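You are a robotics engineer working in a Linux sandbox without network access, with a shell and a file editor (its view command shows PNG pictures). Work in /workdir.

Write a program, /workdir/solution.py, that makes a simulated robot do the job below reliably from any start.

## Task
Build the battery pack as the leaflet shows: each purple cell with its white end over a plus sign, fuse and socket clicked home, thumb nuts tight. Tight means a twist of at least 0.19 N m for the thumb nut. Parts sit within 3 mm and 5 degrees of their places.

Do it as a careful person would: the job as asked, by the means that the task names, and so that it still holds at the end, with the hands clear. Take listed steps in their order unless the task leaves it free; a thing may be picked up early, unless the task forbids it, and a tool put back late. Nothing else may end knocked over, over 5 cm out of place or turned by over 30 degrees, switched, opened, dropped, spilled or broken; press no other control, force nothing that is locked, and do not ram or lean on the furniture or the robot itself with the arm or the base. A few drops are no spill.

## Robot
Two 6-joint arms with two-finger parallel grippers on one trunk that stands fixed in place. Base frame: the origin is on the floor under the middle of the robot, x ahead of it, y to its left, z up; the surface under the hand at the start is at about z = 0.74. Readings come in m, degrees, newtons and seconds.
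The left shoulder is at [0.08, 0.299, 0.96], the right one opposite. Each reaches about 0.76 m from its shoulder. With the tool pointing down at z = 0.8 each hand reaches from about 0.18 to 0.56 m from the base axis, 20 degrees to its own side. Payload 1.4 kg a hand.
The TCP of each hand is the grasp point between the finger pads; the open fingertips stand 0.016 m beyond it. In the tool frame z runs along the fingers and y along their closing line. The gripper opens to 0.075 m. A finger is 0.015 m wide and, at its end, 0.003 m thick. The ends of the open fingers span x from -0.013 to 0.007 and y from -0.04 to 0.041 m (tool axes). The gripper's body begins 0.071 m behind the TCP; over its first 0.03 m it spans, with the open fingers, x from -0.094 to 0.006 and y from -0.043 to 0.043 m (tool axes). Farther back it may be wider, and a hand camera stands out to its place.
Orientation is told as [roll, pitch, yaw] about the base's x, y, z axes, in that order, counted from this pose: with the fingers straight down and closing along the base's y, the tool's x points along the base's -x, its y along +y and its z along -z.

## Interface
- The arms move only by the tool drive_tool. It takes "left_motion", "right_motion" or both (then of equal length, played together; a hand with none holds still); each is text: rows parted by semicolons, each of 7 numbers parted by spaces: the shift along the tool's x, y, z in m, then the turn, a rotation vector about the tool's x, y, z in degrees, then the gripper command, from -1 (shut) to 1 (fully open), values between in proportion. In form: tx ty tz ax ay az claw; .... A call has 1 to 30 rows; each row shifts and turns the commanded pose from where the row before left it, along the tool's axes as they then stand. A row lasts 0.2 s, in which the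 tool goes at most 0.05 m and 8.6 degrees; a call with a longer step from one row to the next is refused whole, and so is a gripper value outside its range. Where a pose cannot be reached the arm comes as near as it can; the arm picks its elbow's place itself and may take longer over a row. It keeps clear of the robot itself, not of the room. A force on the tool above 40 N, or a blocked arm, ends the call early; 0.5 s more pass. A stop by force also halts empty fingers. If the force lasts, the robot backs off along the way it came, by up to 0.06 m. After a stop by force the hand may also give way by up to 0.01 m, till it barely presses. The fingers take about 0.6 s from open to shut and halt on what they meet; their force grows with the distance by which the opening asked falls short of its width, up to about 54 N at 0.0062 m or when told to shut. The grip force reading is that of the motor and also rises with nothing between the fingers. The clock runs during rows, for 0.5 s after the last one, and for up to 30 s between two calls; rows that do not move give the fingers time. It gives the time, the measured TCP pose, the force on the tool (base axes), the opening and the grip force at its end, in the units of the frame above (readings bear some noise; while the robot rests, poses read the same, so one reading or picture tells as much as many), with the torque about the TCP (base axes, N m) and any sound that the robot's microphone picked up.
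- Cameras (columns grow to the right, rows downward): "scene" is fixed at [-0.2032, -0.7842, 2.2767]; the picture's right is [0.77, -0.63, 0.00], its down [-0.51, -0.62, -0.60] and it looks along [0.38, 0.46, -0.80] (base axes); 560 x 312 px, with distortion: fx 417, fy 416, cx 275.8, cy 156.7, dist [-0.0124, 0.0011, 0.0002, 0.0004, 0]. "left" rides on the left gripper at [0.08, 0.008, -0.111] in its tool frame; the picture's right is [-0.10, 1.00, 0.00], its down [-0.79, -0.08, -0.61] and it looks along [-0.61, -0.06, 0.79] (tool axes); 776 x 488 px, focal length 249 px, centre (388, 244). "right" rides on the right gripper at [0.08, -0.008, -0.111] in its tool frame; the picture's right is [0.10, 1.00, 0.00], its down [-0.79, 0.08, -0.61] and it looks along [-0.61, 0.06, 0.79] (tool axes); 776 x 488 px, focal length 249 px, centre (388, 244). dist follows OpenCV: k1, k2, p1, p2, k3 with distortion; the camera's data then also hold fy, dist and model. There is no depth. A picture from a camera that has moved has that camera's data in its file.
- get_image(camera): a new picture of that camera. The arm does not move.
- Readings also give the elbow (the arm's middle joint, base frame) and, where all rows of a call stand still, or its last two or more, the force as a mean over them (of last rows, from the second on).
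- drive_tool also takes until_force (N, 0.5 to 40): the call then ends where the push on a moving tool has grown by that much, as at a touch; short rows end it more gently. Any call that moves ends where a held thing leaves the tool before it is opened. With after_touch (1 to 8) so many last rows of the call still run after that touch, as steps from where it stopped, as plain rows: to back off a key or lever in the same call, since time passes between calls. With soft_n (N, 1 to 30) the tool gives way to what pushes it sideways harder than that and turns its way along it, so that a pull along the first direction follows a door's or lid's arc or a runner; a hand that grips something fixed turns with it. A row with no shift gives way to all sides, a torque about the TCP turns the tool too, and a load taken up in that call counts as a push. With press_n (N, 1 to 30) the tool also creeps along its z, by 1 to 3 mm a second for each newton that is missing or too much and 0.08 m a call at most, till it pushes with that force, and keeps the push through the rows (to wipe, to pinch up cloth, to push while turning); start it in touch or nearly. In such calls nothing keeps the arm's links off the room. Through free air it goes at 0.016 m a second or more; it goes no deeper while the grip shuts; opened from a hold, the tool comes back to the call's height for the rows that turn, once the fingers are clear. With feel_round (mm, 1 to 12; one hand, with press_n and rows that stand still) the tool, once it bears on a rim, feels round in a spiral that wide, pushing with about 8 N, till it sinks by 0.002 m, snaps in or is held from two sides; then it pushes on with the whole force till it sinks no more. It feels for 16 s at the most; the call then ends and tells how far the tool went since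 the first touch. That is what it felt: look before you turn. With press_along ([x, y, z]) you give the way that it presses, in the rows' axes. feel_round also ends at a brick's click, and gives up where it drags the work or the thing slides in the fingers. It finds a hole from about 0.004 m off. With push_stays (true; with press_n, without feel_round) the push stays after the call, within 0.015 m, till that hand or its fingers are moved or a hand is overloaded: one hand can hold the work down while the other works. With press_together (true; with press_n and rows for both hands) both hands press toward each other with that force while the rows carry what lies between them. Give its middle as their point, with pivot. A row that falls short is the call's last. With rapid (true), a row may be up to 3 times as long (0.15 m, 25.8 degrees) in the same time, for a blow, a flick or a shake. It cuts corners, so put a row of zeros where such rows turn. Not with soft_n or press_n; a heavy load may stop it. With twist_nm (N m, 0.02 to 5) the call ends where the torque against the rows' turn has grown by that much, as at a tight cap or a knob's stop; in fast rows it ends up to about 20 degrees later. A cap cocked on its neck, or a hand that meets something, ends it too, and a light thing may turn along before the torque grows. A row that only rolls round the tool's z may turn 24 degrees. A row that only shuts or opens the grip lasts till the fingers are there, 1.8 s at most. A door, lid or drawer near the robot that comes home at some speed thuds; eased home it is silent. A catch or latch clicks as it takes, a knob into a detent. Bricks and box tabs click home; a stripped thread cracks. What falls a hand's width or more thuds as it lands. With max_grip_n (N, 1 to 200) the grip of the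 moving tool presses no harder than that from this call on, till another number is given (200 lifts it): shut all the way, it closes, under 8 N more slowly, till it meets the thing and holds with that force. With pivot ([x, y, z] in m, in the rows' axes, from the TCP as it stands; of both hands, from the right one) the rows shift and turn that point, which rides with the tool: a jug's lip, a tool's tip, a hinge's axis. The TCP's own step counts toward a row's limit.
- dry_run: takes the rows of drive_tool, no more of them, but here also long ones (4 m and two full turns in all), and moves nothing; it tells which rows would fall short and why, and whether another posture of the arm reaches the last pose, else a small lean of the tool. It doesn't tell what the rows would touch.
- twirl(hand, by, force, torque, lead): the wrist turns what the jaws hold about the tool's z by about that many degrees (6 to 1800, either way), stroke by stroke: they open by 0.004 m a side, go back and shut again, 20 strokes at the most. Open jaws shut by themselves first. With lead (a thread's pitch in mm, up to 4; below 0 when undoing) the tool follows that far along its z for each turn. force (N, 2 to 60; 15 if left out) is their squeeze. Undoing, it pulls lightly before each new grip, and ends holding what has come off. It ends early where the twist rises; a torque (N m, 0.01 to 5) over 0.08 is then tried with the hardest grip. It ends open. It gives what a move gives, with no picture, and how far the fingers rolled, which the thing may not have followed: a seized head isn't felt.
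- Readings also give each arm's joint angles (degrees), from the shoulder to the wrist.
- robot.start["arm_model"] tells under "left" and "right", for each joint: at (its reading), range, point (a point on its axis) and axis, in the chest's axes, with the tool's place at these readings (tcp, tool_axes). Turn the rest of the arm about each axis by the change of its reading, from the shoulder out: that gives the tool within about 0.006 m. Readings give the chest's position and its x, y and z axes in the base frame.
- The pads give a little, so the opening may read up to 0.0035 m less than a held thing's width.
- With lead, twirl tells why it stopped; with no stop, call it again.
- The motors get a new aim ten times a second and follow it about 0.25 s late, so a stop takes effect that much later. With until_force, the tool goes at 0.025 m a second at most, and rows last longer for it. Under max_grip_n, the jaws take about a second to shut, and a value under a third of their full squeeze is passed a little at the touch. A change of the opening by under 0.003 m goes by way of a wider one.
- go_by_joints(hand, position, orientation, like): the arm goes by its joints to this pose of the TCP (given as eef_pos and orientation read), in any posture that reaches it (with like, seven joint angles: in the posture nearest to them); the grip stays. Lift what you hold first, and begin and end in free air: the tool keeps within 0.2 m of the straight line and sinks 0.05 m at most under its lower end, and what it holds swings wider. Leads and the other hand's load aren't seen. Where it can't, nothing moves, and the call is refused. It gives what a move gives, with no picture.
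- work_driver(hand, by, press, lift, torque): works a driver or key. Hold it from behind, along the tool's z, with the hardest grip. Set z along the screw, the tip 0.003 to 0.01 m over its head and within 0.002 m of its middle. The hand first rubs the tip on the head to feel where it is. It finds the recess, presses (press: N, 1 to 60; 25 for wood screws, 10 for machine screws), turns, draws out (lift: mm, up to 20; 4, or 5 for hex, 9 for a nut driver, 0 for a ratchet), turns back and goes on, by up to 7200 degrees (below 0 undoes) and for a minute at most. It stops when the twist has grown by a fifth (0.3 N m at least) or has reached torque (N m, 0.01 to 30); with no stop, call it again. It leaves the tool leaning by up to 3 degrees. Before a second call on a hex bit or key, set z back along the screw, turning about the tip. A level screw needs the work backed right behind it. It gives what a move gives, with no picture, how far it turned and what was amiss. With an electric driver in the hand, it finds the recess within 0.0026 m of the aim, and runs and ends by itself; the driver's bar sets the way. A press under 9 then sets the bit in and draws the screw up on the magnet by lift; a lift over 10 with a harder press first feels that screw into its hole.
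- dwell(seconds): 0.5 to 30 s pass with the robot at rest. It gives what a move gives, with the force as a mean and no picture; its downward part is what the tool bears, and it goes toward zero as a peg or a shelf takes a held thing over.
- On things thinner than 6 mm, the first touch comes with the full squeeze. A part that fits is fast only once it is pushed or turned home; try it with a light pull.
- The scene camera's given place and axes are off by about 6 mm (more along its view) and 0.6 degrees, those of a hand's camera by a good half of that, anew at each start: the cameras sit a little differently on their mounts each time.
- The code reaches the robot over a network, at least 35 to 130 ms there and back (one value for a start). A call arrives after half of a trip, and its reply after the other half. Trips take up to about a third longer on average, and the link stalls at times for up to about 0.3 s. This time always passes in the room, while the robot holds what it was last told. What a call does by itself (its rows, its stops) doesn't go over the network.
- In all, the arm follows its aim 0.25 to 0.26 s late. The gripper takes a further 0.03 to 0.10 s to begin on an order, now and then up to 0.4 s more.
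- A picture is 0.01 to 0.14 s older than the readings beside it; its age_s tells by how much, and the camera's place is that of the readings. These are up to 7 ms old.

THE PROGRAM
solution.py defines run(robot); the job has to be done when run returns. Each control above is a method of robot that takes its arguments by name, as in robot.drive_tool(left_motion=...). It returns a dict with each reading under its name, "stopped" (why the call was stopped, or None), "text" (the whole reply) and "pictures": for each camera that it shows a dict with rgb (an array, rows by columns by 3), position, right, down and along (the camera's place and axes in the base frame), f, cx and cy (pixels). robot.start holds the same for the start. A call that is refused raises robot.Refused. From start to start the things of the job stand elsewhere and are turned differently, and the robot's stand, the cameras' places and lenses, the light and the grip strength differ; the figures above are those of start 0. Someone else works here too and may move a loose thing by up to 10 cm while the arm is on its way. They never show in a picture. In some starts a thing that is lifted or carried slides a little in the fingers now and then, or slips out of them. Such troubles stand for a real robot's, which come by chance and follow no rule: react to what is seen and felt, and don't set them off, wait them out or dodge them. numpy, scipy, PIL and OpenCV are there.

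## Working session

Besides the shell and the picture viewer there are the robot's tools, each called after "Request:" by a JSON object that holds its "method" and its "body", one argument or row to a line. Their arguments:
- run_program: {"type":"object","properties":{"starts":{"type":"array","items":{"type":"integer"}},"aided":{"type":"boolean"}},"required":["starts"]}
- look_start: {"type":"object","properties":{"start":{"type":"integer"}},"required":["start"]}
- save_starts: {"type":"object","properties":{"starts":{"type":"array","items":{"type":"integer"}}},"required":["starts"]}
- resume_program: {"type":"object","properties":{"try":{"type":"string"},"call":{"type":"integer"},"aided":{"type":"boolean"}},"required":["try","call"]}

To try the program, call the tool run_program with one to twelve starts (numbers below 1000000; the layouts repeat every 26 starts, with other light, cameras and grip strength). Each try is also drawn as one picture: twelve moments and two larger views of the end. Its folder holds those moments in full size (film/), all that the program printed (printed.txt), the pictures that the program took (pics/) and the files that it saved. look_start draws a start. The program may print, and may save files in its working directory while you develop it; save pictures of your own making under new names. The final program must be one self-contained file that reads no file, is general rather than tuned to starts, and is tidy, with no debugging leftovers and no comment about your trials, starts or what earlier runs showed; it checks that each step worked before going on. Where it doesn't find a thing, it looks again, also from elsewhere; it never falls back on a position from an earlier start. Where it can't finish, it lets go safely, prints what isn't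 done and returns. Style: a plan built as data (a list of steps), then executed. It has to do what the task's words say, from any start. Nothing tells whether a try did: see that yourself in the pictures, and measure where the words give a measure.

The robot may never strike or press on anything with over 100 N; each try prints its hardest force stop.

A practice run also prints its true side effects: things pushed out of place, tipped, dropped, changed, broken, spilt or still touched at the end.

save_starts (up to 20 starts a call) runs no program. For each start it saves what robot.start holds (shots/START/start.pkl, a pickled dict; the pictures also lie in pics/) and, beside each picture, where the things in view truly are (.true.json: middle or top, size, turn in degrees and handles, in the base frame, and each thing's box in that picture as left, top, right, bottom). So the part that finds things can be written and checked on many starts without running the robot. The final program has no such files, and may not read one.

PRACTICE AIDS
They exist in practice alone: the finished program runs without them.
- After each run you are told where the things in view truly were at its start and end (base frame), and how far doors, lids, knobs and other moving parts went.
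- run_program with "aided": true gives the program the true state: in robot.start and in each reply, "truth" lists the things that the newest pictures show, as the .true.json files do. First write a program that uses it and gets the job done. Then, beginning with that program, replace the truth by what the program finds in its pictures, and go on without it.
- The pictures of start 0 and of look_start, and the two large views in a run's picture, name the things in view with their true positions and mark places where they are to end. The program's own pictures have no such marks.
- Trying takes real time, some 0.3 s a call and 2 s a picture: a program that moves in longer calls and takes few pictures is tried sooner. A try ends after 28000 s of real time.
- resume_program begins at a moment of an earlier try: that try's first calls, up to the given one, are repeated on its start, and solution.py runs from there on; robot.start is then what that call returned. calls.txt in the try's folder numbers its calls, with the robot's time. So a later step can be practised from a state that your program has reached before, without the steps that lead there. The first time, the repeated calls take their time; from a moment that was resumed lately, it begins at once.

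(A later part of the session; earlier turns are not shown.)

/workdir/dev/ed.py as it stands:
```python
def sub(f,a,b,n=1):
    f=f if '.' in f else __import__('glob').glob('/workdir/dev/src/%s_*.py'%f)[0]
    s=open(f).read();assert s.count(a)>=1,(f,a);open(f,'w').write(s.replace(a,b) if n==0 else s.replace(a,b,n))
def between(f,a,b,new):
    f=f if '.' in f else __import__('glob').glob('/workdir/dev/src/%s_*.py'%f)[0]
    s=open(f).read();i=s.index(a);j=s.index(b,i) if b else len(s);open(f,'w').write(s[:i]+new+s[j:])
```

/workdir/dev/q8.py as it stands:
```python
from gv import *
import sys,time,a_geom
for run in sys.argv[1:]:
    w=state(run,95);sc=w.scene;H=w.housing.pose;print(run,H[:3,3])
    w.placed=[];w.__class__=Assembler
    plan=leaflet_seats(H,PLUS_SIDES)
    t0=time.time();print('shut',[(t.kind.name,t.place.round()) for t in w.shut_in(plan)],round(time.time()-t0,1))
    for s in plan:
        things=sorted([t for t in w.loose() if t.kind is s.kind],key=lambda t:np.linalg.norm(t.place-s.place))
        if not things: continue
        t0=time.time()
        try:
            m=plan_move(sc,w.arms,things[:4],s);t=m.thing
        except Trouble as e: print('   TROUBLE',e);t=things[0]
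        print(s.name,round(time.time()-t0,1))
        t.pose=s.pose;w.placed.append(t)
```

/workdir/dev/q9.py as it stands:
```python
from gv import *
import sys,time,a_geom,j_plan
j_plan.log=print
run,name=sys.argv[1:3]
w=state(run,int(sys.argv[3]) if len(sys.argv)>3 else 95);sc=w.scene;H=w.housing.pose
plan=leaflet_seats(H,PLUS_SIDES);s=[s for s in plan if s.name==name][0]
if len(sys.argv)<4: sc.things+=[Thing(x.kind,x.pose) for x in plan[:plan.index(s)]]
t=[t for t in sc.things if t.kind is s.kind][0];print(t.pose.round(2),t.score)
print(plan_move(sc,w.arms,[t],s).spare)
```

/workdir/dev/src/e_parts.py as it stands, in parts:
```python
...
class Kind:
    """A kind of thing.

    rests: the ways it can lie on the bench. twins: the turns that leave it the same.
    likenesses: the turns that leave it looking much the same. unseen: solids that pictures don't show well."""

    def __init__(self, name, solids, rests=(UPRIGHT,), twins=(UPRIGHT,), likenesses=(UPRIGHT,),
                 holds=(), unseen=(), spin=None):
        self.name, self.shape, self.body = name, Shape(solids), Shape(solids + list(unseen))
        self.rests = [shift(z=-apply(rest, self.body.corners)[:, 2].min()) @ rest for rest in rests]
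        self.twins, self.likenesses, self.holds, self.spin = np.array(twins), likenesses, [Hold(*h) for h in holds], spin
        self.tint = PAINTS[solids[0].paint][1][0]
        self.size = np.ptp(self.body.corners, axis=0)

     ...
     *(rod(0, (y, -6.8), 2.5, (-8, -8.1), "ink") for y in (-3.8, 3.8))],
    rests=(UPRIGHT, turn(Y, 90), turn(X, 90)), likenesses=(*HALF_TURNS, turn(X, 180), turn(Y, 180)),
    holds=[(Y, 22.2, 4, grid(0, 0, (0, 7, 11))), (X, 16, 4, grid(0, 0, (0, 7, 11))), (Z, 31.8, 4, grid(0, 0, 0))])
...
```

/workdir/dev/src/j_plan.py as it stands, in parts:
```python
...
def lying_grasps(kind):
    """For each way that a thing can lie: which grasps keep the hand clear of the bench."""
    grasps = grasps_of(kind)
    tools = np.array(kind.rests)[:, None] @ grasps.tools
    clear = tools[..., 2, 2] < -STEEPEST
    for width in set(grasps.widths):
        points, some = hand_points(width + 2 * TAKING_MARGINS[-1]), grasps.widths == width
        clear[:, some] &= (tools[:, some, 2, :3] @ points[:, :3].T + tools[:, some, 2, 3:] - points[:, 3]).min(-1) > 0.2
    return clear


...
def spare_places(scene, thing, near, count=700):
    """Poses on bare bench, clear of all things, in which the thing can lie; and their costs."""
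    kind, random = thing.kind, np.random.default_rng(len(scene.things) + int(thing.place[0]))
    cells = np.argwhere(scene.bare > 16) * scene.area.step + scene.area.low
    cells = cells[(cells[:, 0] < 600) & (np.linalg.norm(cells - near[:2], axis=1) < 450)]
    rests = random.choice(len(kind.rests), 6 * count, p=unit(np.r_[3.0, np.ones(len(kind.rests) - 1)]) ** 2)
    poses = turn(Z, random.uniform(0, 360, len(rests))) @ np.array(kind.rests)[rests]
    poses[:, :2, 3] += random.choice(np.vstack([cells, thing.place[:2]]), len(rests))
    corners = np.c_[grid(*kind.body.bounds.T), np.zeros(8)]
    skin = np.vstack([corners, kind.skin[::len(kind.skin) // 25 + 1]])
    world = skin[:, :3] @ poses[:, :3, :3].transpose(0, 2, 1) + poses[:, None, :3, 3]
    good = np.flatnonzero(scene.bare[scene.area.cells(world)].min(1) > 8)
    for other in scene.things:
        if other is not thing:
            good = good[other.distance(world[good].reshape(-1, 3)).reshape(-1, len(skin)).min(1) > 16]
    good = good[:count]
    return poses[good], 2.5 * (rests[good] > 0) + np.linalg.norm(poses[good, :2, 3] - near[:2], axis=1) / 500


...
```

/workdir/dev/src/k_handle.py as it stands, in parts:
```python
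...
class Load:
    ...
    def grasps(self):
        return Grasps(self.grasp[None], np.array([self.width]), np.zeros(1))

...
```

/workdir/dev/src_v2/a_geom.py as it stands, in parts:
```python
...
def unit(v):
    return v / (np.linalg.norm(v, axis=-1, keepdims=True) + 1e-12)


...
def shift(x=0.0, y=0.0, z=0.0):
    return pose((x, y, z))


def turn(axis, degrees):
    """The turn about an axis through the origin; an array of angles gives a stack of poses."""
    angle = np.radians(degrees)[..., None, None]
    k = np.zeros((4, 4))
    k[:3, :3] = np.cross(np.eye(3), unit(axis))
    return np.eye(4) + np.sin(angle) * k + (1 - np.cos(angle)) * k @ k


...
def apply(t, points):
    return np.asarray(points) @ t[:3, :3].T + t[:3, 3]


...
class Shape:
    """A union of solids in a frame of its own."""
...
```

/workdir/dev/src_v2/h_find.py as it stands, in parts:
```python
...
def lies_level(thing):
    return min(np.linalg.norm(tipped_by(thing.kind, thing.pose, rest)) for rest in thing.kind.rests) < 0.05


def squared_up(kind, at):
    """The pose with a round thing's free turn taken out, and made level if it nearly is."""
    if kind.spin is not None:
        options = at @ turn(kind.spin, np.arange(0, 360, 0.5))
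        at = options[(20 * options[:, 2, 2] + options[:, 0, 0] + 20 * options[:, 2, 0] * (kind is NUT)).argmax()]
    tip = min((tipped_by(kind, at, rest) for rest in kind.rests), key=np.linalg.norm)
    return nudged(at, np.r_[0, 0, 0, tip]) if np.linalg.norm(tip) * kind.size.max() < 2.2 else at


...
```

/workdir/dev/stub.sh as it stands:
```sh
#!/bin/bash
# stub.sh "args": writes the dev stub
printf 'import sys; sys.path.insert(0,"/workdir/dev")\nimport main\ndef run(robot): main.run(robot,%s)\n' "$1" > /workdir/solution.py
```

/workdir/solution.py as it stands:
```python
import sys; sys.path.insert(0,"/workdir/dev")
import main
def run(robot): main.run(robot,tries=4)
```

```bash
cd /workdir/dev; cat > e2.py <<'EOF'
from ed import *
between('e','    rests: the ways it can lie','        self.twins, self.likenesses','''    rests: the ways it can lie on the bench that look different; like_rests: the others. twins: the turns that leave it
    the same. likenesses: the turns that leave it looking much the same. unseen: solids that pictures don't show well."""

    def __init__(self, name, solids, rests=(UPRIGHT,), like_rests=(), twins=(UPRIGHT,), likenesses=(UPRIGHT,),
                 holds=(), unseen=(), spin=None):
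        self.name, self.shape, self.body = name, Shape(solids), Shape(solids + list(unseen))
        self.all_rests = np.array([shift(z=-apply(rest, self.body.corners)[:, 2].min()) @ rest for rest in rests + like_rests])
        self.rests = self.all_rests[:len(rests)]
''')
sub('e','''    rests=(UPRIGHT, turn(Y, 90), turn(X, 90)), likenesses=(*HALF_TURNS, turn(X, 180), turn(Y, 180)),''','''    rests=(UPRIGHT, turn(Y, 90), turn(X, 90)), like_rests=(turn(Y, -90), turn(X, -90), turn(X, 180)),
    likenesses=(*HALF_TURNS, turn(X, 180), turn(Y, 180)),''')
sub('h','for rest in thing.kind.rests) < 0.05','for rest in thing.kind.all_rests) < 0.05')
sub('h','for rest in kind.rests), key=np.linalg.norm)','for rest in kind.all_rests), key=np.linalg.norm)')
sub('j','np.array(kind.rests)[:, None] @ grasps.tools','kind.all_rests[:, None] @ grasps.tools')
sub('j','random.choice(len(kind.rests), 6 * count, p=unit(np.r_[3.0, np.ones(len(kind.rests) - 1)]) ** 2)','random.choice(len(kind.all_rests), 6 * count, p=unit(np.r_[3.0, np.ones(len(kind.all_rests) - 1)]) ** 2)')
sub('j','@ np.array(kind.rests)[rests]','@ kind.all_rests[rests]')
EOF
python e2.py; python q9.py 031_start1 socket 2>&1 | tail -3 | cut -c1-200; sed -n 1,60p wrap.py | grep -n "load_state" ; grep -n "def load_state" -A14 *.py | head -30; sed -i 's/^import sys,time,a_geom$/import sys,time,a_geom\na_geom.HOOKS["log"]=lambda *a:print("     ",*[round(float(x),1) if isinstance(x,(float,np.floating)) else x for x in a])/' q8.py; python q8.py 031_start10 2>&1 | grep -v "^thumb" | cut -c1-170
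```

```text
 [  -0.6   -0.    -0.8 -390. ]
 [   0.    -1.     0.    11. ]
 [   0.     0.     0.     1. ]]
19:def load_state(path,robot=None):
wrap.py:19:def load_state(path,robot=None):
wrap.py-20-    u=U(open(path,'rb'));u.robot=robot;w=u.load()
wrap.py-21-    import b_arm
wrap.py-22-    for a in w.arms:
wrap.py-23-        m=a.model;m.low,m.high=b_arm.JOINT_LOW.copy(),b_arm.JOINT_HIGH.copy();(m.low if a.side=='left' else m.high)[0]=-a.sign*b_arm.INWARD_SWING
wrap.py-24-        for k,v in dict(astray=False,clicks=0).items(): a.__dict__.setdefault(k,v)
wrap.py-25-    sc=w.scene
wrap.py-26-    if 'wide_heights' not in sc.__dict__: sc.wide_heights=cv2.dilate(sc.heights,cv2.getStructuringElement(cv2.MORPH_ELLIPSE,(15,15)))
wrap.py-27-    return w
wrap.py-28-def states(run): return sorted(glob.glob(folder(run)+'/ck_*.pkl'),key=lambda f:int(f.split('ck_')[1].split('_')[0]))
wrap.py-29-def crop(v,c,half,size=300):
wrap.py-30-    e=v.camera[:3,3];z=unit(c-e);x=unit(np.cross(z,v.camera[:3,1]));y=np.cross(z,x);d=np.linalg.norm(c-e)
wrap.py-31-    g=(np.arange(size)+.5)/size*2-1
wrap.py-32-    px=v.project(c+half*g[None,:,None]*x+half*g[:,None,None]*y).astype('f')
wrap.py-33-    def proj(Q):
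031_start10 [526.5 -94.4   2. ]
        behind socket [ 614.4 -236.8   15.3] 0.8 0.8
shut [] 0.5
        plan first 6.8 last 1.8 direct 11.6
        move blue plate [658. 221.  21.] left w 5.2 open 19.2 skew 21 cost 7.4 joints [-17.  71.  29.  66. -32. -98.] direct
blue plate 0.6
        plan first 3.5 last 1.0 direct 5.3
        move red plate [615. 229.  21.] left w 5.2 open 19.2 skew 14 cost 3.7 joints [-12.  63.  42.  66. -22. -92.] direct
red plate 0.4
        plan first 0.0 last 4.3 direct 4.9
        move cell [490. 136.  14.] right w 18.4 open 32.4 skew 0 cost 0.5 joints [ 46.  69.  35.  45. -10. -28.] direct
cell 1 2.1
        plan first 0.0 last 3.6 direct 5.0
        move cell [350. 119.   9.] right w 18.4 open 32.4 skew 0 cost 1.3 joints [  59.   65.   39.   79.   -8. -110.] direct
cell 8 2.0
        plan first 0.0 last 3.1 direct 3.6
        move cell [460. 201.   9.] left w 18.4 open 32.4 skew 0 cost 0.2 joints [-14.  36.  98.  28.  -6. -15.] direct
cell 2 2.0
        plan first 0.0 last 2.8 direct 8.6
        relay 6.4 then right 0.1 usable 295
        move cell [379. 241.   9.] left w 18.4 open 32.4 skew 0 cost 0.0 joints [ -8.  38.  95.  52.   1. -10.] [430.  50.   9.]
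cell 7 4.9
        plan first 0.0 last 3.0 direct 3.9
        move cell [361. 308.  14.] left w 18.4 open 32.4 skew 0 cost 0.5 joints [ 14.  22. 122.  31.  31.  74.] direct
cell 3 3.0
        plan first 0.0 last 2.9 direct 3.9
        move cell [380. 199.   9.] left w 18.4 open 32.4 skew 0 cost 0.2 joints [-18.  25. 118.  20.  -7. -19.] direct
cell 6 1.9
        plan first 0.0 last 3.0 direct inf
        relay 6.8 then right 0.2 usable 270
        move cell [459. 243.   9.] left w 18.4 open 32.4 skew 0 cost 0.0 joints [-6. 52. 68. 65.  1. -8.] [445.  70.   9.]
cell 4 4.0
        plan first 0.0 last 3.7 direct 4.8
        move cell [458. 286.   9.] left w 18.4 open 32.4 skew 0 cost 0.2 joints [ -1.  34. 102.  25.  -1.  -3.] direct
cell 5 2.2
        plan first 0.0 last 0.2 direct 0.4
        move bar [ 304. -368.    7.] right w 20 open 34.0 skew 0.0 cost 0.1 joints [-20.  18. 126.  36. -15. -99.] direct
bar 0.8
        plan first 1.2 last 0.1 direct inf
        relay 18.7 then right 4.0 usable 110
        move fuse [ 726. -441.   14.] right w 8.4 open 17.4 skew 0 cost 1.0 joints [-12.  77.  30.  35.   4.  94.] [ 365. -515.   13.]
fuse 1.9
        plan first 0.8 last 0.2 direct 2.7
        move socket [ 614. -237.   16.] right w 22.2 open 36.2 skew 0 cost 0.8 joints [  2.  65.  39.  59. -32. -59.] direct
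socket 0.2
        plan first 0.0 last 0.0 direct 0.1
        move board [ 296. -490.   19.] right w 20 open 34.0 skew 0 cost 0.0 joints [-41.  38.  92.  58.  -0.  25.] direct
board 0.1
        plan first 0.0 last 0.1 direct 0.2
        move lid [330. -90.  19.] right w 16.5 open 30.5 skew 0.0 cost 0.0 joints [ 37.  28. 105.  43.  -7. -58.] direct
lid 0.1
        plan first 0.0 last 0.5 direct 2.4
        move nut [ 496. -293.    8.] right w 25.5 open 39.5 skew 0.0 cost 0.8 joints [ -6.  52.  68.  65. -35. -99.] direct
        plan first 0.1 last 0.0 direct 0.1
        move nut [ 474. -379.   14.] right w 24.0 open 38.0 skew 0.0 cost 0.0 joints [ -3.  46.  77.  57.  -0. -86.] direct
        plan first 0.1 last 0.0 direct 0.1
        move nut [ 529. -480.   14.] right w 25.5 open 39.5 skew 0.0 cost 0.0 joints [-15.  67.  36.  77.   0. -78.] direct
        plan first 0.5 last 0.1 direct 1.4
        move nut [ 635. -466.    8.] right w 25.5 open 39.5 skew 0.0 cost 0.5 joints [-15.  68.  37.  45.  -4.  -6.] direct
```

```bash
cd /workdir/dev; ./stub.sh "tries=5"; rm -rf src_v3; cp -r src src_v3
```

```text
(no output)
```

Request:
{"method": "run_program", "body": {
  "starts": [13,14,15,16,17,18],
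  "aided": true
}}

```text
start 13: the program ran to its end; ended at 3164 s after 1368 calls; force stops 0; side effects: none; picture: runs/033_start13/film.png
truly, at the start (base frame, m): battery cell middle [0.329, 0.195, 0.753], turned -92.0 degrees; battery cell middle [0.328, 0.153, 0.753], turned -92.0 degrees; battery cell middle [0.326, 0.111, 0.753], turned -92.0 degrees; battery cell middle [0.348, -0.001, 0.749], turned -174.0 degrees; battery cell middle [0.25, 0.198, 0.753], turned -92.0 degrees; battery cell middle [0.248, 0.156, 0.753], turned -92.0 degrees; battery cell middle [0.246, 0.114, 0.753], turned -92.0 degrees; battery cell middle [0.245, 0.072, 0.753], turned -92.0 degrees; contact plate middle [0.443, 0.105, 0.761], turned -76.0 degrees; contact plate middle [0.485, 0.115, 0.761], turned -76.0 degrees; control board middle [0.519, -0.451, 0.754], turned -149.0 degrees; hold-down bar middle [0.246, -0.485, 0.747], turned -73.0 degrees; pack lid middle [0.239, -0.164, 0.759], turned 74.0 degrees; fuse middle [0.472, -0.522, 0.762], turned -85.0 degrees; output socket middle [0.478, -0.577, 0.762], turned -85.0 degrees; thumb nut middle [0.413, -0.367, 0.748], turned -23.0 degrees
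truly, at the end (base frame, m): battery cell middle [0.418, -0.198, 0.759], turned 90.0 degrees; battery cell middle [0.419, -0.219, 0.759], turned 90.0 degrees; battery cell middle [0.419, -0.087, 0.759], turned -90.0 degrees; battery cell middle [0.419, -0.065, 0.759], turned -90.0 degrees; battery cell middle [0.417, -0.153, 0.759], turned -90.0 degrees; battery cell middle [0.419, -0.131, 0.759], turned 90.0 degrees; battery cell middle [0.419, -0.176, 0.759], turned -90.0 degrees; battery cell middle [0.419, -0.109, 0.759], turned 90.0 degrees; contact plate middle [0.382, -0.142, 0.766], turned 90.0 degrees; contact plate middle [0.455, -0.142, 0.766], turned -90.0 degrees; control board middle [0.435, -0.276, 0.772], turned -90.0 degrees; hold-down bar middle [0.418, -0.141, 0.776], turned 90.0 degrees; pack lid middle [0.419, -0.183, 0.791], turned -90.0 degrees; fuse middle [0.324, -0.275, 0.744], turned -100.0 degrees; output socket middle [0.387, -0.286, 0.766], turned -90.0 degrees; thumb nut middle [0.445, -0.04, 0.795], turned 146.0 degrees
red plate: the hand met something: stopped in row 1 (left hand): the held thing left the tool; the commanded pose is now the measured one
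fuse: the fuse does not go in
fuse: the fuse can't be set down as it is held
fuse: the fuse can't be set down as it is held
fuse: the fuse does not go in
fuse: the fuse can't be set down as it is held
STUCK the fuse could not be put in
done

start 14: the program ran to its end; ended at 3214 s after 1408 calls; force stops 1, the hardest at 40 N; side effects: none; picture: runs/033_start14/film.png
truly, at the start (base frame, m): battery cell middle [0.439, 0.206, 0.753], turned -84.0 degrees; battery cell middle [0.443, 0.164, 0.753], turned -84.0 degrees; battery cell middle [0.448, 0.122, 0.753], turned -84.0 degrees; battery cell middle [0.452, 0.08, 0.753], turned -84.0 degrees; battery cell middle [0.333, 0.289, 0.749], turned -73.0 degrees; battery cell middle [0.364, 0.156, 0.753], turned -84.0 degrees; battery cell middle [0.368, 0.114, 0.753], turned -84.0 degrees; battery cell middle [0.372, 0.072, 0.753], turned -84.0 degrees; contact plate middle [0.604, 0.144, 0.761], turned -53.0 degrees; contact plate middle [0.64, 0.17, 0.761], turned -53.0 degrees; control board middle [0.385, -0.362, 0.758], turned -147.0 degrees; hold-down bar middle [0.418, -0.432, 0.747], turned -92.0 degrees; pack lid middle [0.395, -0.153, 0.759], turned -95.0 degrees; fuse middle [0.713, -0.526, 0.744], turned 46.0 degrees; output socket middle [0.534, -0.34, 0.762], turned -68.0 degrees; thumb nut middle [0.593, -0.414, 0.754], turned 105.0 degrees
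truly, at the end (base frame, m): battery cell middle [0.567, -0.104, 0.759], turned -90.0 degrees; battery cell middle [0.567, -0.081, 0.759], turned 90.0 degrees; battery cell middle [0.569, -0.037, 0.759], turned -90.0 degrees; battery cell middle [0.569, -0.015, 0.759], turned -90.0 degrees; battery cell middle [0.568, -0.06, 0.759], turned 90.0 degrees; battery cell middle [0.567, -0.126, 0.759], turned -90.0 degrees; battery cell middle [0.567, -0.148, 0.759], turned 90.0 degrees; battery cell middle [0.568, -0.17, 0.759], turned 90.0 degrees; contact plate middle [0.532, -0.092, 0.766], turned -90.0 degrees; contact plate middle [0.605, -0.093, 0.766], turned 90.0 degrees; control board middle [0.586, -0.227, 0.772], turned -90.0 degrees; hold-down bar middle [0.568, -0.091, 0.776], turned 90.0 degrees; pack lid middle [0.567, -0.133, 0.791], turned 90.0 degrees; fuse middle [0.546, -0.207, 0.767], turned 90.0 degrees; output socket middle [0.537, -0.236, 0.766], turned -91.0 degrees; thumb nut middle [0.595, 0.01, 0.795], turned 152.0 degrees
cell 5: the hand met something: stopped in row 3 (left hand): the force on the tool passed its limit at 40 N (the readings are from after the stop); the commanded pose is now the measured one
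fuse: the fuse can't be reached
fuse: the fuse can't be reached
thumb nut 1: the thumb nut 1 does not go in
done

start 15: the program crashed; ended at 106 s after 66 calls; force stops 0; side effects: none; picture: runs/033_start15/film.png
truly, at the start (base frame, m): battery cell middle [0.339, 0.348, 0.749], turned 148.0 degrees; battery cell middle [0.373, 0.243, 0.753], turned -90.0 degrees; battery cell middle [0.373, 0.201, 0.753], turned -90.0 degrees; battery cell middle [0.409, 0.13, 0.753], turned -139.0 degrees; battery cell middle [0.302, 0.305, 0.754], turned -6.0 degrees; battery cell middle [0.293, 0.243, 0.753], turned -90.0 degrees; battery cell middle [0.293, 0.201, 0.753], turned -90.0 degrees; battery cell middle [0.261, 0.115, 0.749], turned 60.0 degrees; contact plate middle [0.522, 0.19, 0.761], turned -73.0 degrees; contact plate middle [0.564, 0.202, 0.761], turned -73.0 degrees; control board middle [0.529, -0.489, 0.754], turned 88.0 degrees; hold-down bar middle [0.292, -0.361, 0.747], turned 111.0 degrees; pack lid middle [0.286, -0.089, 0.759], turned -97.0 degrees; fuse middle [0.452, -0.256, 0.761], turned -90.0 degrees; output socket middle [0.451, -0.486, 0.762], turned -98.0 degrees; thumb nut middle [0.382, -0.199, 0.747], turned -179.0 degrees
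truly, at the end (base frame, m): battery cell middle [0.339, 0.348, 0.749], turned 148.0 degrees; battery cell middle [0.373, 0.243, 0.753], turned -90.0 degrees; battery cell middle [0.373, 0.201, 0.753], turned -90.0 degrees; battery cell middle [0.409, 0.13, 0.753], turned -139.0 degrees; battery cell middle [0.302, 0.305, 0.754], turned -6.0 degrees; battery cell middle [0.293, 0.243, 0.753], turned -90.0 degrees; battery cell middle [0.293, 0.201, 0.753], turned -90.0 degrees; battery cell middle [0.261, 0.115, 0.749], turned 60.0 degrees; contact plate middle [0.522, 0.19, 0.761], turned -73.0 degrees; contact plate middle [0.564, 0.202, 0.761], turned -73.0 degrees; control board middle [0.529, -0.489, 0.754], turned 88.0 degrees; hold-down bar middle [0.292, -0.361, 0.747], turned 111.0 degrees; pack lid middle [0.286, -0.089, 0.759], turned -97.0 degrees; fuse middle [0.452, -0.256, 0.761], turned -90.0 degrees; output socket middle [0.451, -0.486, 0.762], turned -98.0 degrees; thumb nut middle [0.382, -0.199, 0.747], turned -179.0 degrees
Traceback (most recent call last):
  File "solution.py", line 3, in run
    def run(robot): main.run(robot,tries=5)
                    ~~~~~~~~^^^^^^^^^^^^^^^
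  File "/workdir/dev/main.py", line 28, in run
    w=start(robot);R=w.arms[0].robot
  File "/workdir/dev/main.py", line 18, in start
    if not path: w=Assembler(robot);w.plus=w.survey();w.views=None;log('plus',w.plus);return w
                                           ~~~~~~~~^^
  File "/workdir/dev/src/i_survey.py", line 114, in survey
    sightings = self.first_sightings(views)
  File "/workdir/dev/src/i_survey.py", line 94, in first_sightings
    raise Trouble("the housing was not found")
d_hand.Trouble: the housing was not found

start 16: the program ran to its end; ended at 4142 s after 1706 calls; force stops 0; side effects: none; picture: runs/033_start16/film.png
truly, at the start (base frame, m): battery cell middle [0.504, 0.332, 0.753], turned -100.0 degrees; battery cell middle [0.497, 0.29, 0.753], turned -100.0 degrees; battery cell middle [0.49, 0.249, 0.753], turned -100.0 degrees; battery cell middle [0.611, 0.166, 0.749], turned -85.0 degrees; battery cell middle [0.425, 0.345, 0.753], turned -100.0 degrees; battery cell middle [0.418, 0.304, 0.753], turned -100.0 degrees; battery cell middle [0.411, 0.263, 0.753], turned -100.0 degrees; battery cell middle [0.404, 0.221, 0.753], turned -100.0 degrees; contact plate middle [0.614, 0.271, 0.761], turned -87.0 degrees; contact plate middle [0.658, 0.274, 0.761], turned -87.0 degrees; control board middle [0.357, -0.323, 0.75], turned 71.0 degrees; hold-down bar middle [0.452, -0.382, 0.747], turned -86.0 degrees; pack lid middle [0.398, -0.07, 0.759], turned -86.0 degrees; fuse middle [0.615, -0.328, 0.75], turned 52.0 degrees; output socket middle [0.591, -0.4, 0.762], turned 37.0 degrees; thumb nut middle [0.51, -0.228, 0.747], turned 13.0 degrees
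truly, at the end (base frame, m): battery cell middle [0.568, -0.003, 0.759], turned -90.0 degrees; battery cell middle [0.567, -0.026, 0.759], turned 90.0 degrees; battery cell middle [0.568, 0.063, 0.759], turned -90.0 degrees; battery cell middle [0.568, 0.085, 0.759], turned -90.0 degrees; battery cell middle [0.568, 0.041, 0.759], turned 90.0 degrees; battery cell middle [0.568, 0.019, 0.759], turned 90.0 degrees; battery cell middle [0.567, -0.07, 0.759], turned 90.0 degrees; battery cell middle [0.567, -0.048, 0.759], turned 90.0 degrees; contact plate middle [0.531, 0.008, 0.766], turned -90.0 degrees; contact plate middle [0.604, 0.007, 0.766], turned -90.0 degrees; control board middle [0.586, -0.127, 0.772], turned -89.0 degrees; hold-down bar middle [0.568, 0.009, 0.776], turned -90.0 degrees; pack lid middle [0.568, -0.033, 0.791], turned 90.0 degrees; fuse middle [0.546, -0.106, 0.767], turned 90.0 degrees; output socket middle [0.537, -0.135, 0.766], turned -90.0 degrees; thumb nut middle [0.541, -0.175, 0.795], turned -171.0 degrees
cell 1: the cell 1 does not go in
cell 1: the cell can't be set down as it is held
cell 1: the fingers did not get hold of the cell
cell 6: the cell 6 does not go in
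cell 4: the cell 4 does not go in
bar: the bar does not go in
socket: the socket does not go in
board: the board can't be set down as it is held
lid: the lid does not go in
done

start 17: the program ran to its end; ended at 4167 s after 1954 calls; force stops 1, the hardest at 43 N; side effects: none; picture: runs/033_start17/film.png
truly, at the start (base frame, m): battery cell middle [0.43, 0.396, 0.753], turned -92.0 degrees; battery cell middle [0.429, 0.354, 0.753], turned -92.0 degrees; battery cell middle [0.428, 0.312, 0.753], turned -92.0 degrees; battery cell middle [0.614, 0.006, 0.749], turned 83.0 degrees; battery cell middle [0.35, 0.398, 0.753], turned -92.0 degrees; battery cell middle [0.349, 0.356, 0.753], turned -92.0 degrees; battery cell middle [0.348, 0.314, 0.753], turned -92.0 degrees; battery cell middle [0.347, 0.272, 0.753], turned -92.0 degrees; contact plate middle [0.526, 0.326, 0.761], turned -96.0 degrees; contact plate middle [0.569, 0.321, 0.761], turned -96.0 degrees; control board middle [0.378, -0.357, 0.764], turned -18.0 degrees; hold-down bar middle [0.357, -0.267, 0.747], turned 101.0 degrees; pack lid middle [0.362, 0.011, 0.759], turned -90.0 degrees; fuse middle [0.566, -0.286, 0.762], turned -87.0 degrees; output socket middle [0.514, -0.204, 0.762], turned -144.0 degrees; thumb nut middle [0.437, -0.047, 0.747], turned 6.0 degrees
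truly, at the end (base frame, m): battery cell middle [0.519, 0.068, 0.759], turned 90.0 degrees; battery cell middle [0.518, 0.091, 0.759], turned 90.0 degrees; battery cell middle [0.519, 0.135, 0.759], turned -90.0 degrees; battery cell middle [0.518, -0.02, 0.759], turned 90.0 degrees; battery cell middle [0.518, 0.046, 0.759], turned -90.0 degrees; battery cell middle [0.518, 0.113, 0.759], turned -90.0 degrees; contact plate middle [0.482, 0.057, 0.766], turned 90.0 degrees; contact plate middle [0.555, 0.057, 0.766], turned 90.0 degrees; control board middle [0.53, -0.08, 0.77], turned 2.0 degrees; hold-down bar middle [0.513, 0.047, 0.781], turned 95.0 degrees; pack lid middle [0.519, 0.017, 0.796], turned -90.0 degrees; fuse middle [0.497, -0.057, 0.767], turned -90.0 degrees; output socket middle [0.488, -0.086, 0.767], turned -90.0 degrees; thumb nut middle [0.545, 0.16, 0.796], turned 72.0 degrees; thumb nut middle [0.422, -0.122, 0.747], turned -70.0 degrees; thumb nut middle [0.487, -0.372, 0.753], turned -115.0 degrees
cell 8: the cell can't be set down as it is held
cell 8: the cell is not where it was
cell 8: the cell is not where it was
cell 6: the left arm was stopped on its way: stopped in row 13 (left hand): the held thing left the tool; the commanded pose is now the measured one
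bar: the bar does not go in
bar: the bar is not in the fingers
bar: the bar does not sit in its place
bar: the bar does not sit in its place
bar: the bar does not sit in its place
STUCK the bar could not be put in
socket: the socket does not go in
board: the board is not to be found
board: the board is not to be found
board: the board is not to be found
board: the board is not to be found
board: the board is not to be found
STUCK the board could not be put in
lid: the lid does not sit in its place
lid: the lid does not sit in its place
thumb nut 2: the thumb nut 2 does not go in
thumb nut 2: the thumb nut 2 does not go in
thumb nut 2: the thumb nut 2 does not sit in its place
thumb nut 2: the thumb nut 2 does not go in
thumb nut 2: the thumb nut 2 does not go in
STUCK the thumb nut 2 could not be put in
done

start 18: the program ran to its end; ended at 1820 s after 892 calls; force stops 1, the hardest at 43 N; side effects: pack lid is still touched; picture: runs/033_start18/film.png
truly, at the start (base frame, m): battery cell middle [0.479, 0.25, 0.753], turned -106.0 degrees; battery cell middle [0.467, 0.21, 0.753], turned -106.0 degrees; battery cell middle [0.455, 0.17, 0.753], turned -106.0 degrees; battery cell middle [0.463, 0.073, 0.749], turned -91.0 degrees; battery cell middle [0.402, 0.273, 0.753], turned -106.0 degrees; battery cell middle [0.39, 0.232, 0.753], turned -106.0 degrees; battery cell middle [0.379, 0.192, 0.753], turned -106.0 degrees; battery cell middle [0.367, 0.152, 0.753], turned -106.0 degrees; contact plate middle [0.621, 0.197, 0.761], turned -72.0 degrees; contact plate middle [0.663, 0.211, 0.761], turned -72.0 degrees; control board middle [0.343, -0.432, 0.75], turned 103.0 degrees; hold-down bar middle [0.415, -0.369, 0.747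], turned -93.0 degrees; pack lid middle [0.412, -0.091, 0.759], turned -101.0 degrees; fuse middle [0.638, -0.473, 0.75], turned 176.0 degrees; output socket middle [0.609, -0.374, 0.762], turned 64.0 degrees; thumb nut middle [0.528, -0.513, 0.747], turned -62.0 degrees
truly, at the end (base frame, m): battery cell middle [0.57, -0.077, 0.759], turned -90.0 degrees; battery cell middle [0.57, 0.012, 0.759], turned -90.0 degrees; battery cell middle [0.57, 0.034, 0.759], turned -90.0 degrees; battery cell middle [0.57, -0.01, 0.759], turned -90.0 degrees; battery cell middle [0.57, -0.032, 0.759], turned 90.0 degrees; battery cell middle [0.57, -0.054, 0.759], turned -89.0 degrees; battery cell middle [0.57, -0.099, 0.759], turned 90.0 degrees; battery cell middle [0.57, -0.12, 0.759], turned 90.0 degrees; contact plate middle [0.534, -0.043, 0.766], turned -90.0 degrees; contact plate middle [0.605, -0.043, 0.766], turned -90.0 degrees; control board middle [0.587, -0.177, 0.772], turned -90.0 degrees; hold-down bar middle [0.569, -0.041, 0.776], turned 90.0 degrees; pack lid middle [0.491, -0.079, 0.788], turned 140.0 degrees; fuse middle [0.547, -0.157, 0.767], turned -90.0 degrees; output socket middle [0.537, -0.186, 0.766], turned -90.0 degrees; thumb nut middle [0.434, -0.144, 0.747], turned -146.0 degrees
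fuse: the fingers did not get hold of the fuse
lid: the right arm was stopped on its way: stopped in row 27 (right hand): the held thing left the tool; the commanded pose is now the measured one
lid: the lid is not to be found
lid: the lid is not to be found
lid: the lid is not to be found
lid: the lid is not to be found
STUCK the lid could not be put in
thumb nut 1: the nut is not where it was
thumb nut 1: the fingers don't get round the nut
thumb nut 1: the right arm was stopped on its way: row 1 steps farther than a row can; nothing moved
thumb nut 1: the right arm was stopped on its way: row 1 steps farther than a row can; nothing moved
thumb nut 1: the right arm was stopped on its way: row 1 steps farther than a row can; nothing moved
STUCK the thumb nut 1 could not be put in
thumb nut 2: the right arm was stopped on its way: row 1 steps farther than a row can; nothing moved
thumb nut 2: the right arm was stopped on its way: row 1 steps farther than a row can; nothing moved
thumb nut 2: the right arm was stopped on its way: row 1 steps farther than a row can; nothing moved
thumb nut 2: the right arm was stopped on its way: row 1 steps farther than a row can; nothing moved
thumb nut 2: the right arm was stopped on its way: row 1 steps farther than a row can; nothing moved
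STUCK the thumb nut 2 could not be put in
^^^^^^^^^^^^^^^^^^^^^^^^^^^^^^^^^^^^^^^^^^^^^^^^^^^^^^^^
  File "/workdir/dev/src/i_survey.py", line 46, in go
    raise Trouble("the %s arm was stopped on its way: %s" % (arm.side, arm.stopped))
d_hand.Trouble: the right arm was stopped on its way: row 1 steps farther than a row can; nothing moved
```

```bash
cd /workdir/dev; cat lg.sh; grep -n "=====\|TROUBLE\|STUCK" ../runs/033_start13/log.txt | cut -c1-150; grep -n "spot" ../runs/033_start15/log.txt | cut -c1-220
```

```text
#!/bin/bash
# lg.sh RUN [from] [to] [level]: compact log; level 0 = steps, 1 = + two-space lines, 2 = all
f=$(ls -d /workdir/runs/$1*| head -1)/log.txt
awk -v a=${2:-0} -v b=${3:-99999} -v l=${4:-1} '{n=$1+0; if ($1 !~ /^[0-9]+$/) {print; next} if (n<a||n>b) next; s=substr($0,length($1)+2); if (l<2 && s ~ /^    / && s !~ /TEXT/) next; if (l<1 && s ~ /^  /) next; print}' $f | sed -E 's/array//g; s/ +/ /g; s/\. / /g; s/\.\]/]/g; s/\[ /[/g; s/-0 /0 /g; s/TEXT (stopped[^|]*)\| \[.stopped[^]]*\]/\1/; s/; the commanded pose[^|]*//; s/stopped in row ([0-9]+) \((.)[a-z]* hand\)/stop r\1\2/; s/the force on the tool changed by as much as was asked/touch/' | cut -c1-${W:-190}
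5:86 ===== near t 206 cpu 54
9:86 ===== blue plate t 207 cpu 55
46:130 ===== red plate t 279 cpu 61
56:147 TROUBLE the hand met something: stopped in row 1 (left hand): the held thing left the tool; the commanded pose is now the measured one
89:202 ===== cell 1 t 377 cpu 68
117:233 ===== cell 8 t 431 cpu 76
148:270 ===== cell 2 t 498 cpu 91
176:297 ===== cell 7 t 538 cpu 96
208:336 ===== cell 3 t 613 cpu 111
243:374 ===== cell 6 t 685 cpu 127
270:398 ===== cell 4 t 721 cpu 132
302:441 ===== cell 5 t 798 cpu 151
341:498 ===== bar t 883 cpu 165
389:556 ===== fuse t 995 cpu 176
448:615 TROUBLE the fuse does not go in
464:644 TROUBLE the fuse can't be set down as it is held
484:668 TROUBLE the fuse can't be set down as it is held
536:723 TROUBLE the fuse does not go in
575:770 TROUBLE the fuse can't be set down as it is held
578:777 STUCK the fuse could not be put in
580:777 ===== socket t 1553 cpu 234
611:810 ===== board t 1609 cpu 242
647:853 ===== lid t 1691 cpu 252
674:891 ===== thumb nut 1 t 1767 cpu 258
736:1012 ===== thumb nut 2 t 2096 cpu 267
799:1136 ===== thumb nut 3 t 2450 cpu 274
860:1255 ===== thumb nut 4 t 2817 cpu 282
919:1368 ===== end t 3182 cpu 289
```

View /workdir/runs/033_start15/film.png

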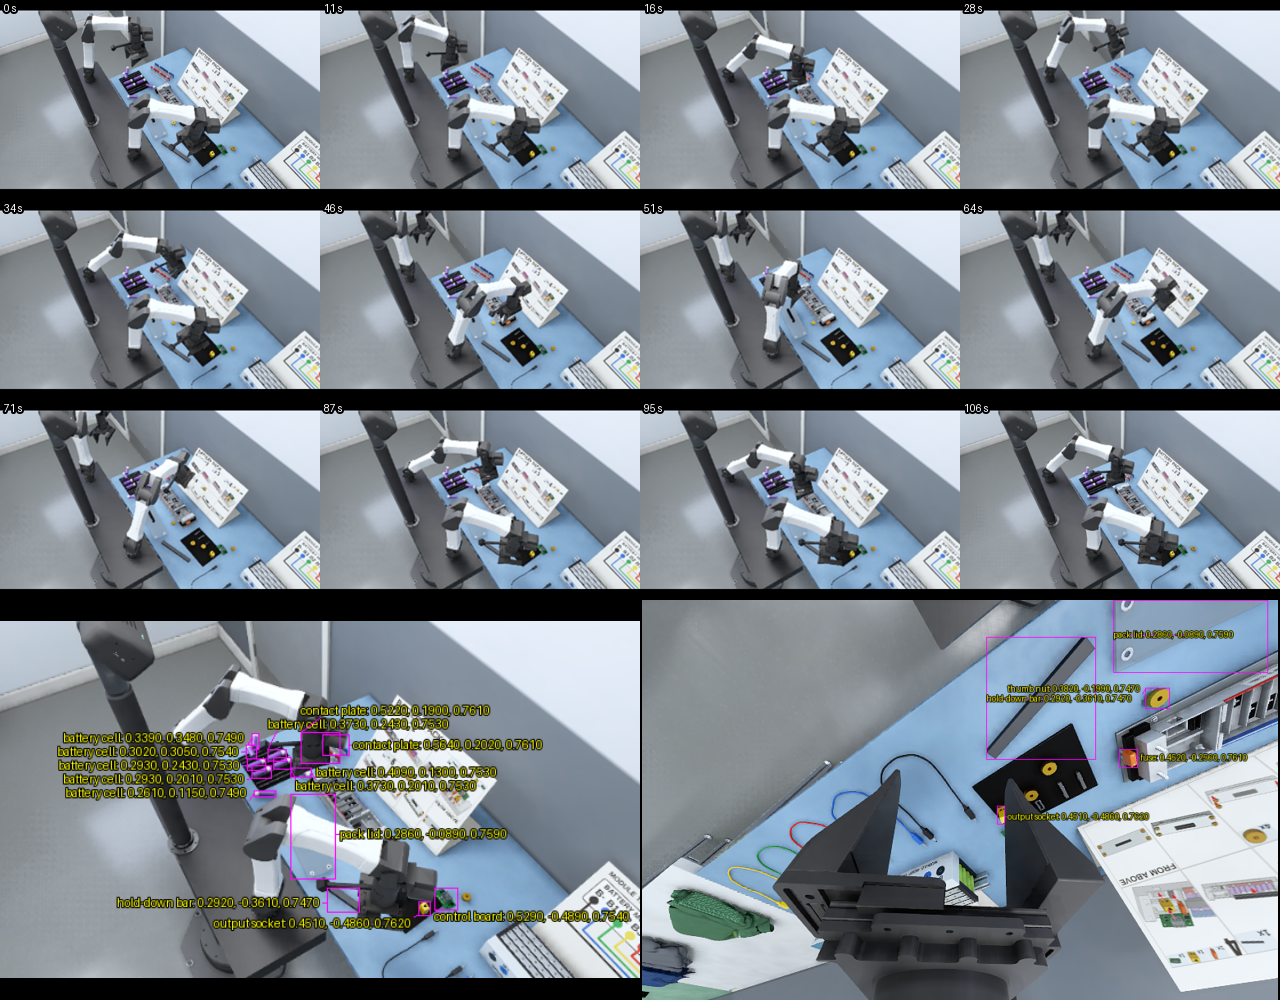

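```bash
cd /workdir/dev; cat d2.py; cat src/f_calib.py; cat ../runs/033_start15/log.txt | cut -c1-200 | head
```

```text
import rp,wrap,sys
from wrap import *
import i_survey,l_job,rec
np.set_printoptions(precision=2)
a_geom.HOOKS['note']=lambda *a:print(*a)
a_geom.HOOKS['log']=lambda *a:print(*a)
R=rec.Replay(sys.argv[1]);w=l_job.Assembler(R)
old=i_survey.spot_housing;V=[]
def sp(views):
    V[:]=views;return old(views)
i_survey.spot_housing=sp
try: w.survey()
except Exception as e: print('E',e,R.n)
import hfit
print([(v.arm.side,v.camera[:3,3].round()) for v in V], V[0].arm.balance)
ims=[cv2.resize(v.rgb,None,fx=.5,fy=.5,interpolation=cv2.INTER_AREA) for v in V[:12]]
cv2.imwrite('/workdir/v/a.png',np.vstack([np.hstack(ims[i:i+3]) for i in range(0,12,3)])[...,::-1])
from d_hand import *  # dev
from e_parts import *  # dev

# ---------------------------------------------------------------- calibration

EDGE_NOISE = 1.0


def moved_to(information, origin, pivot):
    """The information of a nudge about `origin`, for a nudge about `pivot`."""
    lever = np.eye(6)
    lever[:3, 3:] = np.cross(origin - pivot, np.eye(3))
    return lever.T @ information @ lever


def measure_mount(arm, views):
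    """Finds from the fingers' outlines how the camera sits on the hand; gives how well it is known."""
    prior = stiffness(3.5, 0.4)

    def finger_edges(mount, reach):
        found = []
        for view in views:
            bare = copy.copy(view)
            bare.camera, bare.riders = np.eye(4), []
            edges = Edges(bare, hand_shape(view.gap), inv(mount))
            edges.search(inv(mount), reach)
            found.append(edges)
        return found

    def settle(mount):
        for reach in (7, 4, 2.5, 1.5):
            found = finger_edges(mount, reach)
            for scale in (0.8 * reach, 0.5 * reach, 0.5 * reach):
                hand, told = inv(mount), arm.told_mount[:3, :3]
                terms = [edges.equations(hand, scale) for edges in found]
                lever = np.eye(6)
                lever[:3, 3:] = np.cross(hand[:3, 3], np.eye(3))
                lever = -lever @ np.kron(np.eye(2), told.T)
                information = lever.T @ sum(t[0] for t in terms) @ lever / EDGE_NOISE ** 2 + prior
                pull = lever.T @ sum(t[1] for t in terms) / EDGE_NOISE ** 2 + prior @ difference(arm.told_mount, mount)
                mount = nudged(mount, np.linalg.solve(information, pull))
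        return sum(edges.support(inv(mount)) for edges in found), mount, information

    starts = [arm.told_mount @ shift(x, y) for x, y in ((0, 0), (4, 0), (-4, 0), (0, 5), (0, -5))]
    _, arm.mount, information = max(map(settle, starts), key=lambda result: result[0])
    return information


def fit_housing(view, guess, enough):
    """The housing's pose in one view. Its ribs repeat, so other guesses are tried till the fit is good enough."""
    fits = []
    for x, y in ((0, 0), (0, 11), (0, -11), (0, 24), (0, -24), (10, 0), (-10, 0)):
        fits.append(Fit([view], HOUSING, guess @ shift(x, y), stiffness(12, 3), reaches=(7, 4, 2.5, 1.5), most=450))
        if fits[-1].share > enough or fits[0].count < 250:
            break
    return max(fits, key=lambda fit: fit.share)


class Calibration:
    """The housing's pose and each arm's errors, such that they explain all sightings of the housing."""

    WOBBLE = np.linalg.inv(stiffness(0.6, 0.1))

    def __init__(self, arms, mount_information, housing):
        self.arms, self.housing = arms, housing
        self.sightings, self.shares = {arm: [] for arm in arms}, {arm: [] for arm in arms}
        self.first_housing, self.first_mounts = housing, {arm: arm.mount for arm in arms}
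        blocks = [stiffness(np.array([50, 50, 0.01]), np.array([0.001, 0.001, 10]))]
        for arm in arms:
            blocks += [np.diag(OFFSET_SPREAD ** -2.0), np.diag(GIVE_SPREAD ** -2.0), mount_information[arm],
                       stiffness(np.array([1.5, 1.5, 5]), np.array([0.3, 0.3, 0.01]))]
        self.prior = block_diag(*blocks)
        self.values, self.gauge = np.zeros(len(self.prior)), np.eye(4)

    def adopt(self, values):
        self.housing = self.gauge @ nudged(self.first_housing, values[:6])
        for arm, own in zip(self.arms, values[6:].reshape(-1, 4, 6)):
            arm.offsets, arm.give = own[0], USUAL_GIVE + own[1]
            arm.mount = nudged(self.first_mounts[arm], own[2])
            arm.base = self.gauge @ nudged(shift(*arm.model.foot), own[3]) @ shift(*-arm.model.foot)

    def add(self, view, fit):
        information = moved_to(fit.information / EDGE_NOISE ** 2, fit.pose[:3, 3], view.camera[:3, 3])
        spread = np.linalg.inv(information + stiffness(100, 30)) + self.WOBBLE
        view.sighting = inv(fit.pose) @ view.camera, self.WOBBLE @ np.linalg.inv(spread)
        self.sightings[view.arm].append((view.joints, view.sighting[0], np.linalg.cholesky(np.linalg.inv(spread)).T))
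        self.shares[view.arm].append(fit.share)
        view.arm.sharpness = np.median(self.shares[view.arm])
        self.solve()

    def take(self, views):
        """Adds the views that show the housing, those from postures like known ones first; sets all their cameras."""
        def strangeness(view):
            return min(np.abs(view.joints - sighting[0]).max() for sighting in self.sightings[view.arm])

        for _ in range(2):
            waiting = [view for view in views if not view.sighting]
            while waiting:
                view = waiting.pop(np.argmin([strangeness(view) for view in waiting]))
                self.situate(view)
                if (view.tints_at(apply(self.housing, grid(0, range(-150, 151, 50), 20))) != UNSEEN).sum() > 1:
                    fit = fit_housing(view, self.housing, view.arm.sharpness * 0.85)
                    note("   take", view.arm.side, fit.share, fit.count, difference(fit.pose, self.housing) * [1, 1, 1, 57, 57, 57])  # dev
                    if fit.share > view.arm.sharpness * 0.8 and fit.support > 130:
                        self.add(view, fit)
        self.centre()
        for view in views:
            self.situate(view)

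    def centre(self):
        """Sightings tie the arms only to each other. This moves both, till by the stand they are on average as read."""
        tools = np.array([tool_pose((280, y, 30)) for y in (-200, 200)])
        read = np.mean([arm.model.forward(arm.joints_for(tools))[:, :3, 3] for arm in self.arms], 0)
        self.gauge = shift(*read.mean(0)[:2]) @ turn(Z, heading(read[1] - read[0]) - 90) @ shift(x=-280) @ self.gauge
        self.adopt(self.values)

    def misses(self, arm):
        joints, cameras, roots = map(np.array, zip(*self.sightings[arm]))
        return np.einsum("nij,nj->ni", roots, difference(arm.tool_at(joints) @ arm.mount, self.housing @ cameras))

    def solve(self):
        for _ in range(2):
            normal, pull = self.prior.copy(), -self.prior @ self.values
            for number, arm in enumerate(self.arms):
                if not self.sightings[arm]:
                    continue
                own = np.r_[0:6, 6 + 24 * number:30 + 24 * number]
                trials = []
                for change in np.vstack([np.eye(len(self.values))[own] * 1e-4, np.zeros(len(self.values))]):
                    self.adopt(self.values + change)
                    trials.append(self.misses(arm))
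                miss = trials[-1]
                size = (miss ** 2).sum(1, keepdims=True)
                weight = 1 / np.sqrt(1 + size / max(15, 2 * np.median(size), size[-1, 0] * (len(size) < 4)))
                jacobian = ((np.array(trials[:-1]) - miss) * weight).reshape(len(own), -1) / 1e-4
                normal[np.ix_(own, own)] += jacobian @ jacobian.T
                pull[own] -= jacobian @ (miss * weight).ravel()
            self.values = self.values + np.linalg.solve(normal, pull)
            self.adopt(self.values)

    def situate(self, view):
        """Sets the view's camera pose from the calibration and from what the view itself shows of the housing."""
        view.arm.situate(view)
        if view.sighting:
            camera, gain = view.sighting
            view.camera = nudged(view.camera, gain @ difference(self.housing @ camera, view.camera))
```

```bash
cd /workdir/dev; sed -i 's/def sp(views):/def sp(views,*a):/; s/V\[:\]=views;return old(views)/V[:]=views;print(views[0].arm.side,len(views));return old(views,*a)/' d2.py; sed -i '/^import hfit/,$d' d2.py; cat >> d2.py <<'EOF'
print([(v.arm.side,v.camera[:3,3].round()) for v in V], V[0].arm.balance)
ims=[cv2.resize(v.rgb,None,fx=.8,fy=.8,interpolation=cv2.INTER_AREA) for v in V[:4]]
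cv2.imwrite('/workdir/v/a.png',np.vstack([np.hstack(ims[i:i+2]) for i in range(0,4,2)])[...,::-1])
EOF
python d2.py 033_start15 2>&1 | cut -c1-330
```

```text
left 12
   spot [(0.12, 450, array([565., 154.,  -9.])), (0.09, 450, array([603., 149.,  -0.])), (0.14, 432, array([543., 155.,  20.]))]
right 12
   spot [(0.77, 450, array([468., -80.,  -4.])), (0.16, 450, array([588., 161.,  -5.])), (0.18, 450, array([579., 134.,   7.]))]
left 3
   spot [(0.14, 450, array([547., 133.,   9.])), (0.11, 450, array([568., 138.,  -4.])), (0.15, 443, array([578., 142.,  -8.])), (0.23, 450, array([470., -95.,  -1.])), (0.28, 450, array([467., -95.,  -7.]))]
left 1
   spot [(0.11, 450, array([541., 172.,   4.])), (0.28, 450, array([462., -97.,   1.]))]
left 4
   spot [(0.1, 450, array([561., 160.,   3.])), (0.13, 450, array([548., 191.,  -4.])), (0.1, 450, array([563., 155.,   3.])), (0.24, 450, array([465., -99.,   2.])), (0.22, 450, array([471., -91.,  -2.]))]
E the housing was not found 66
[('left', array([305.,  84., 300.])), ('left', array([362.,  86., 283.])), ('left', array([321.,  22., 283.])), ('left', array([245.,  20., 301.]))] [0.85 0.97 1.01]
```

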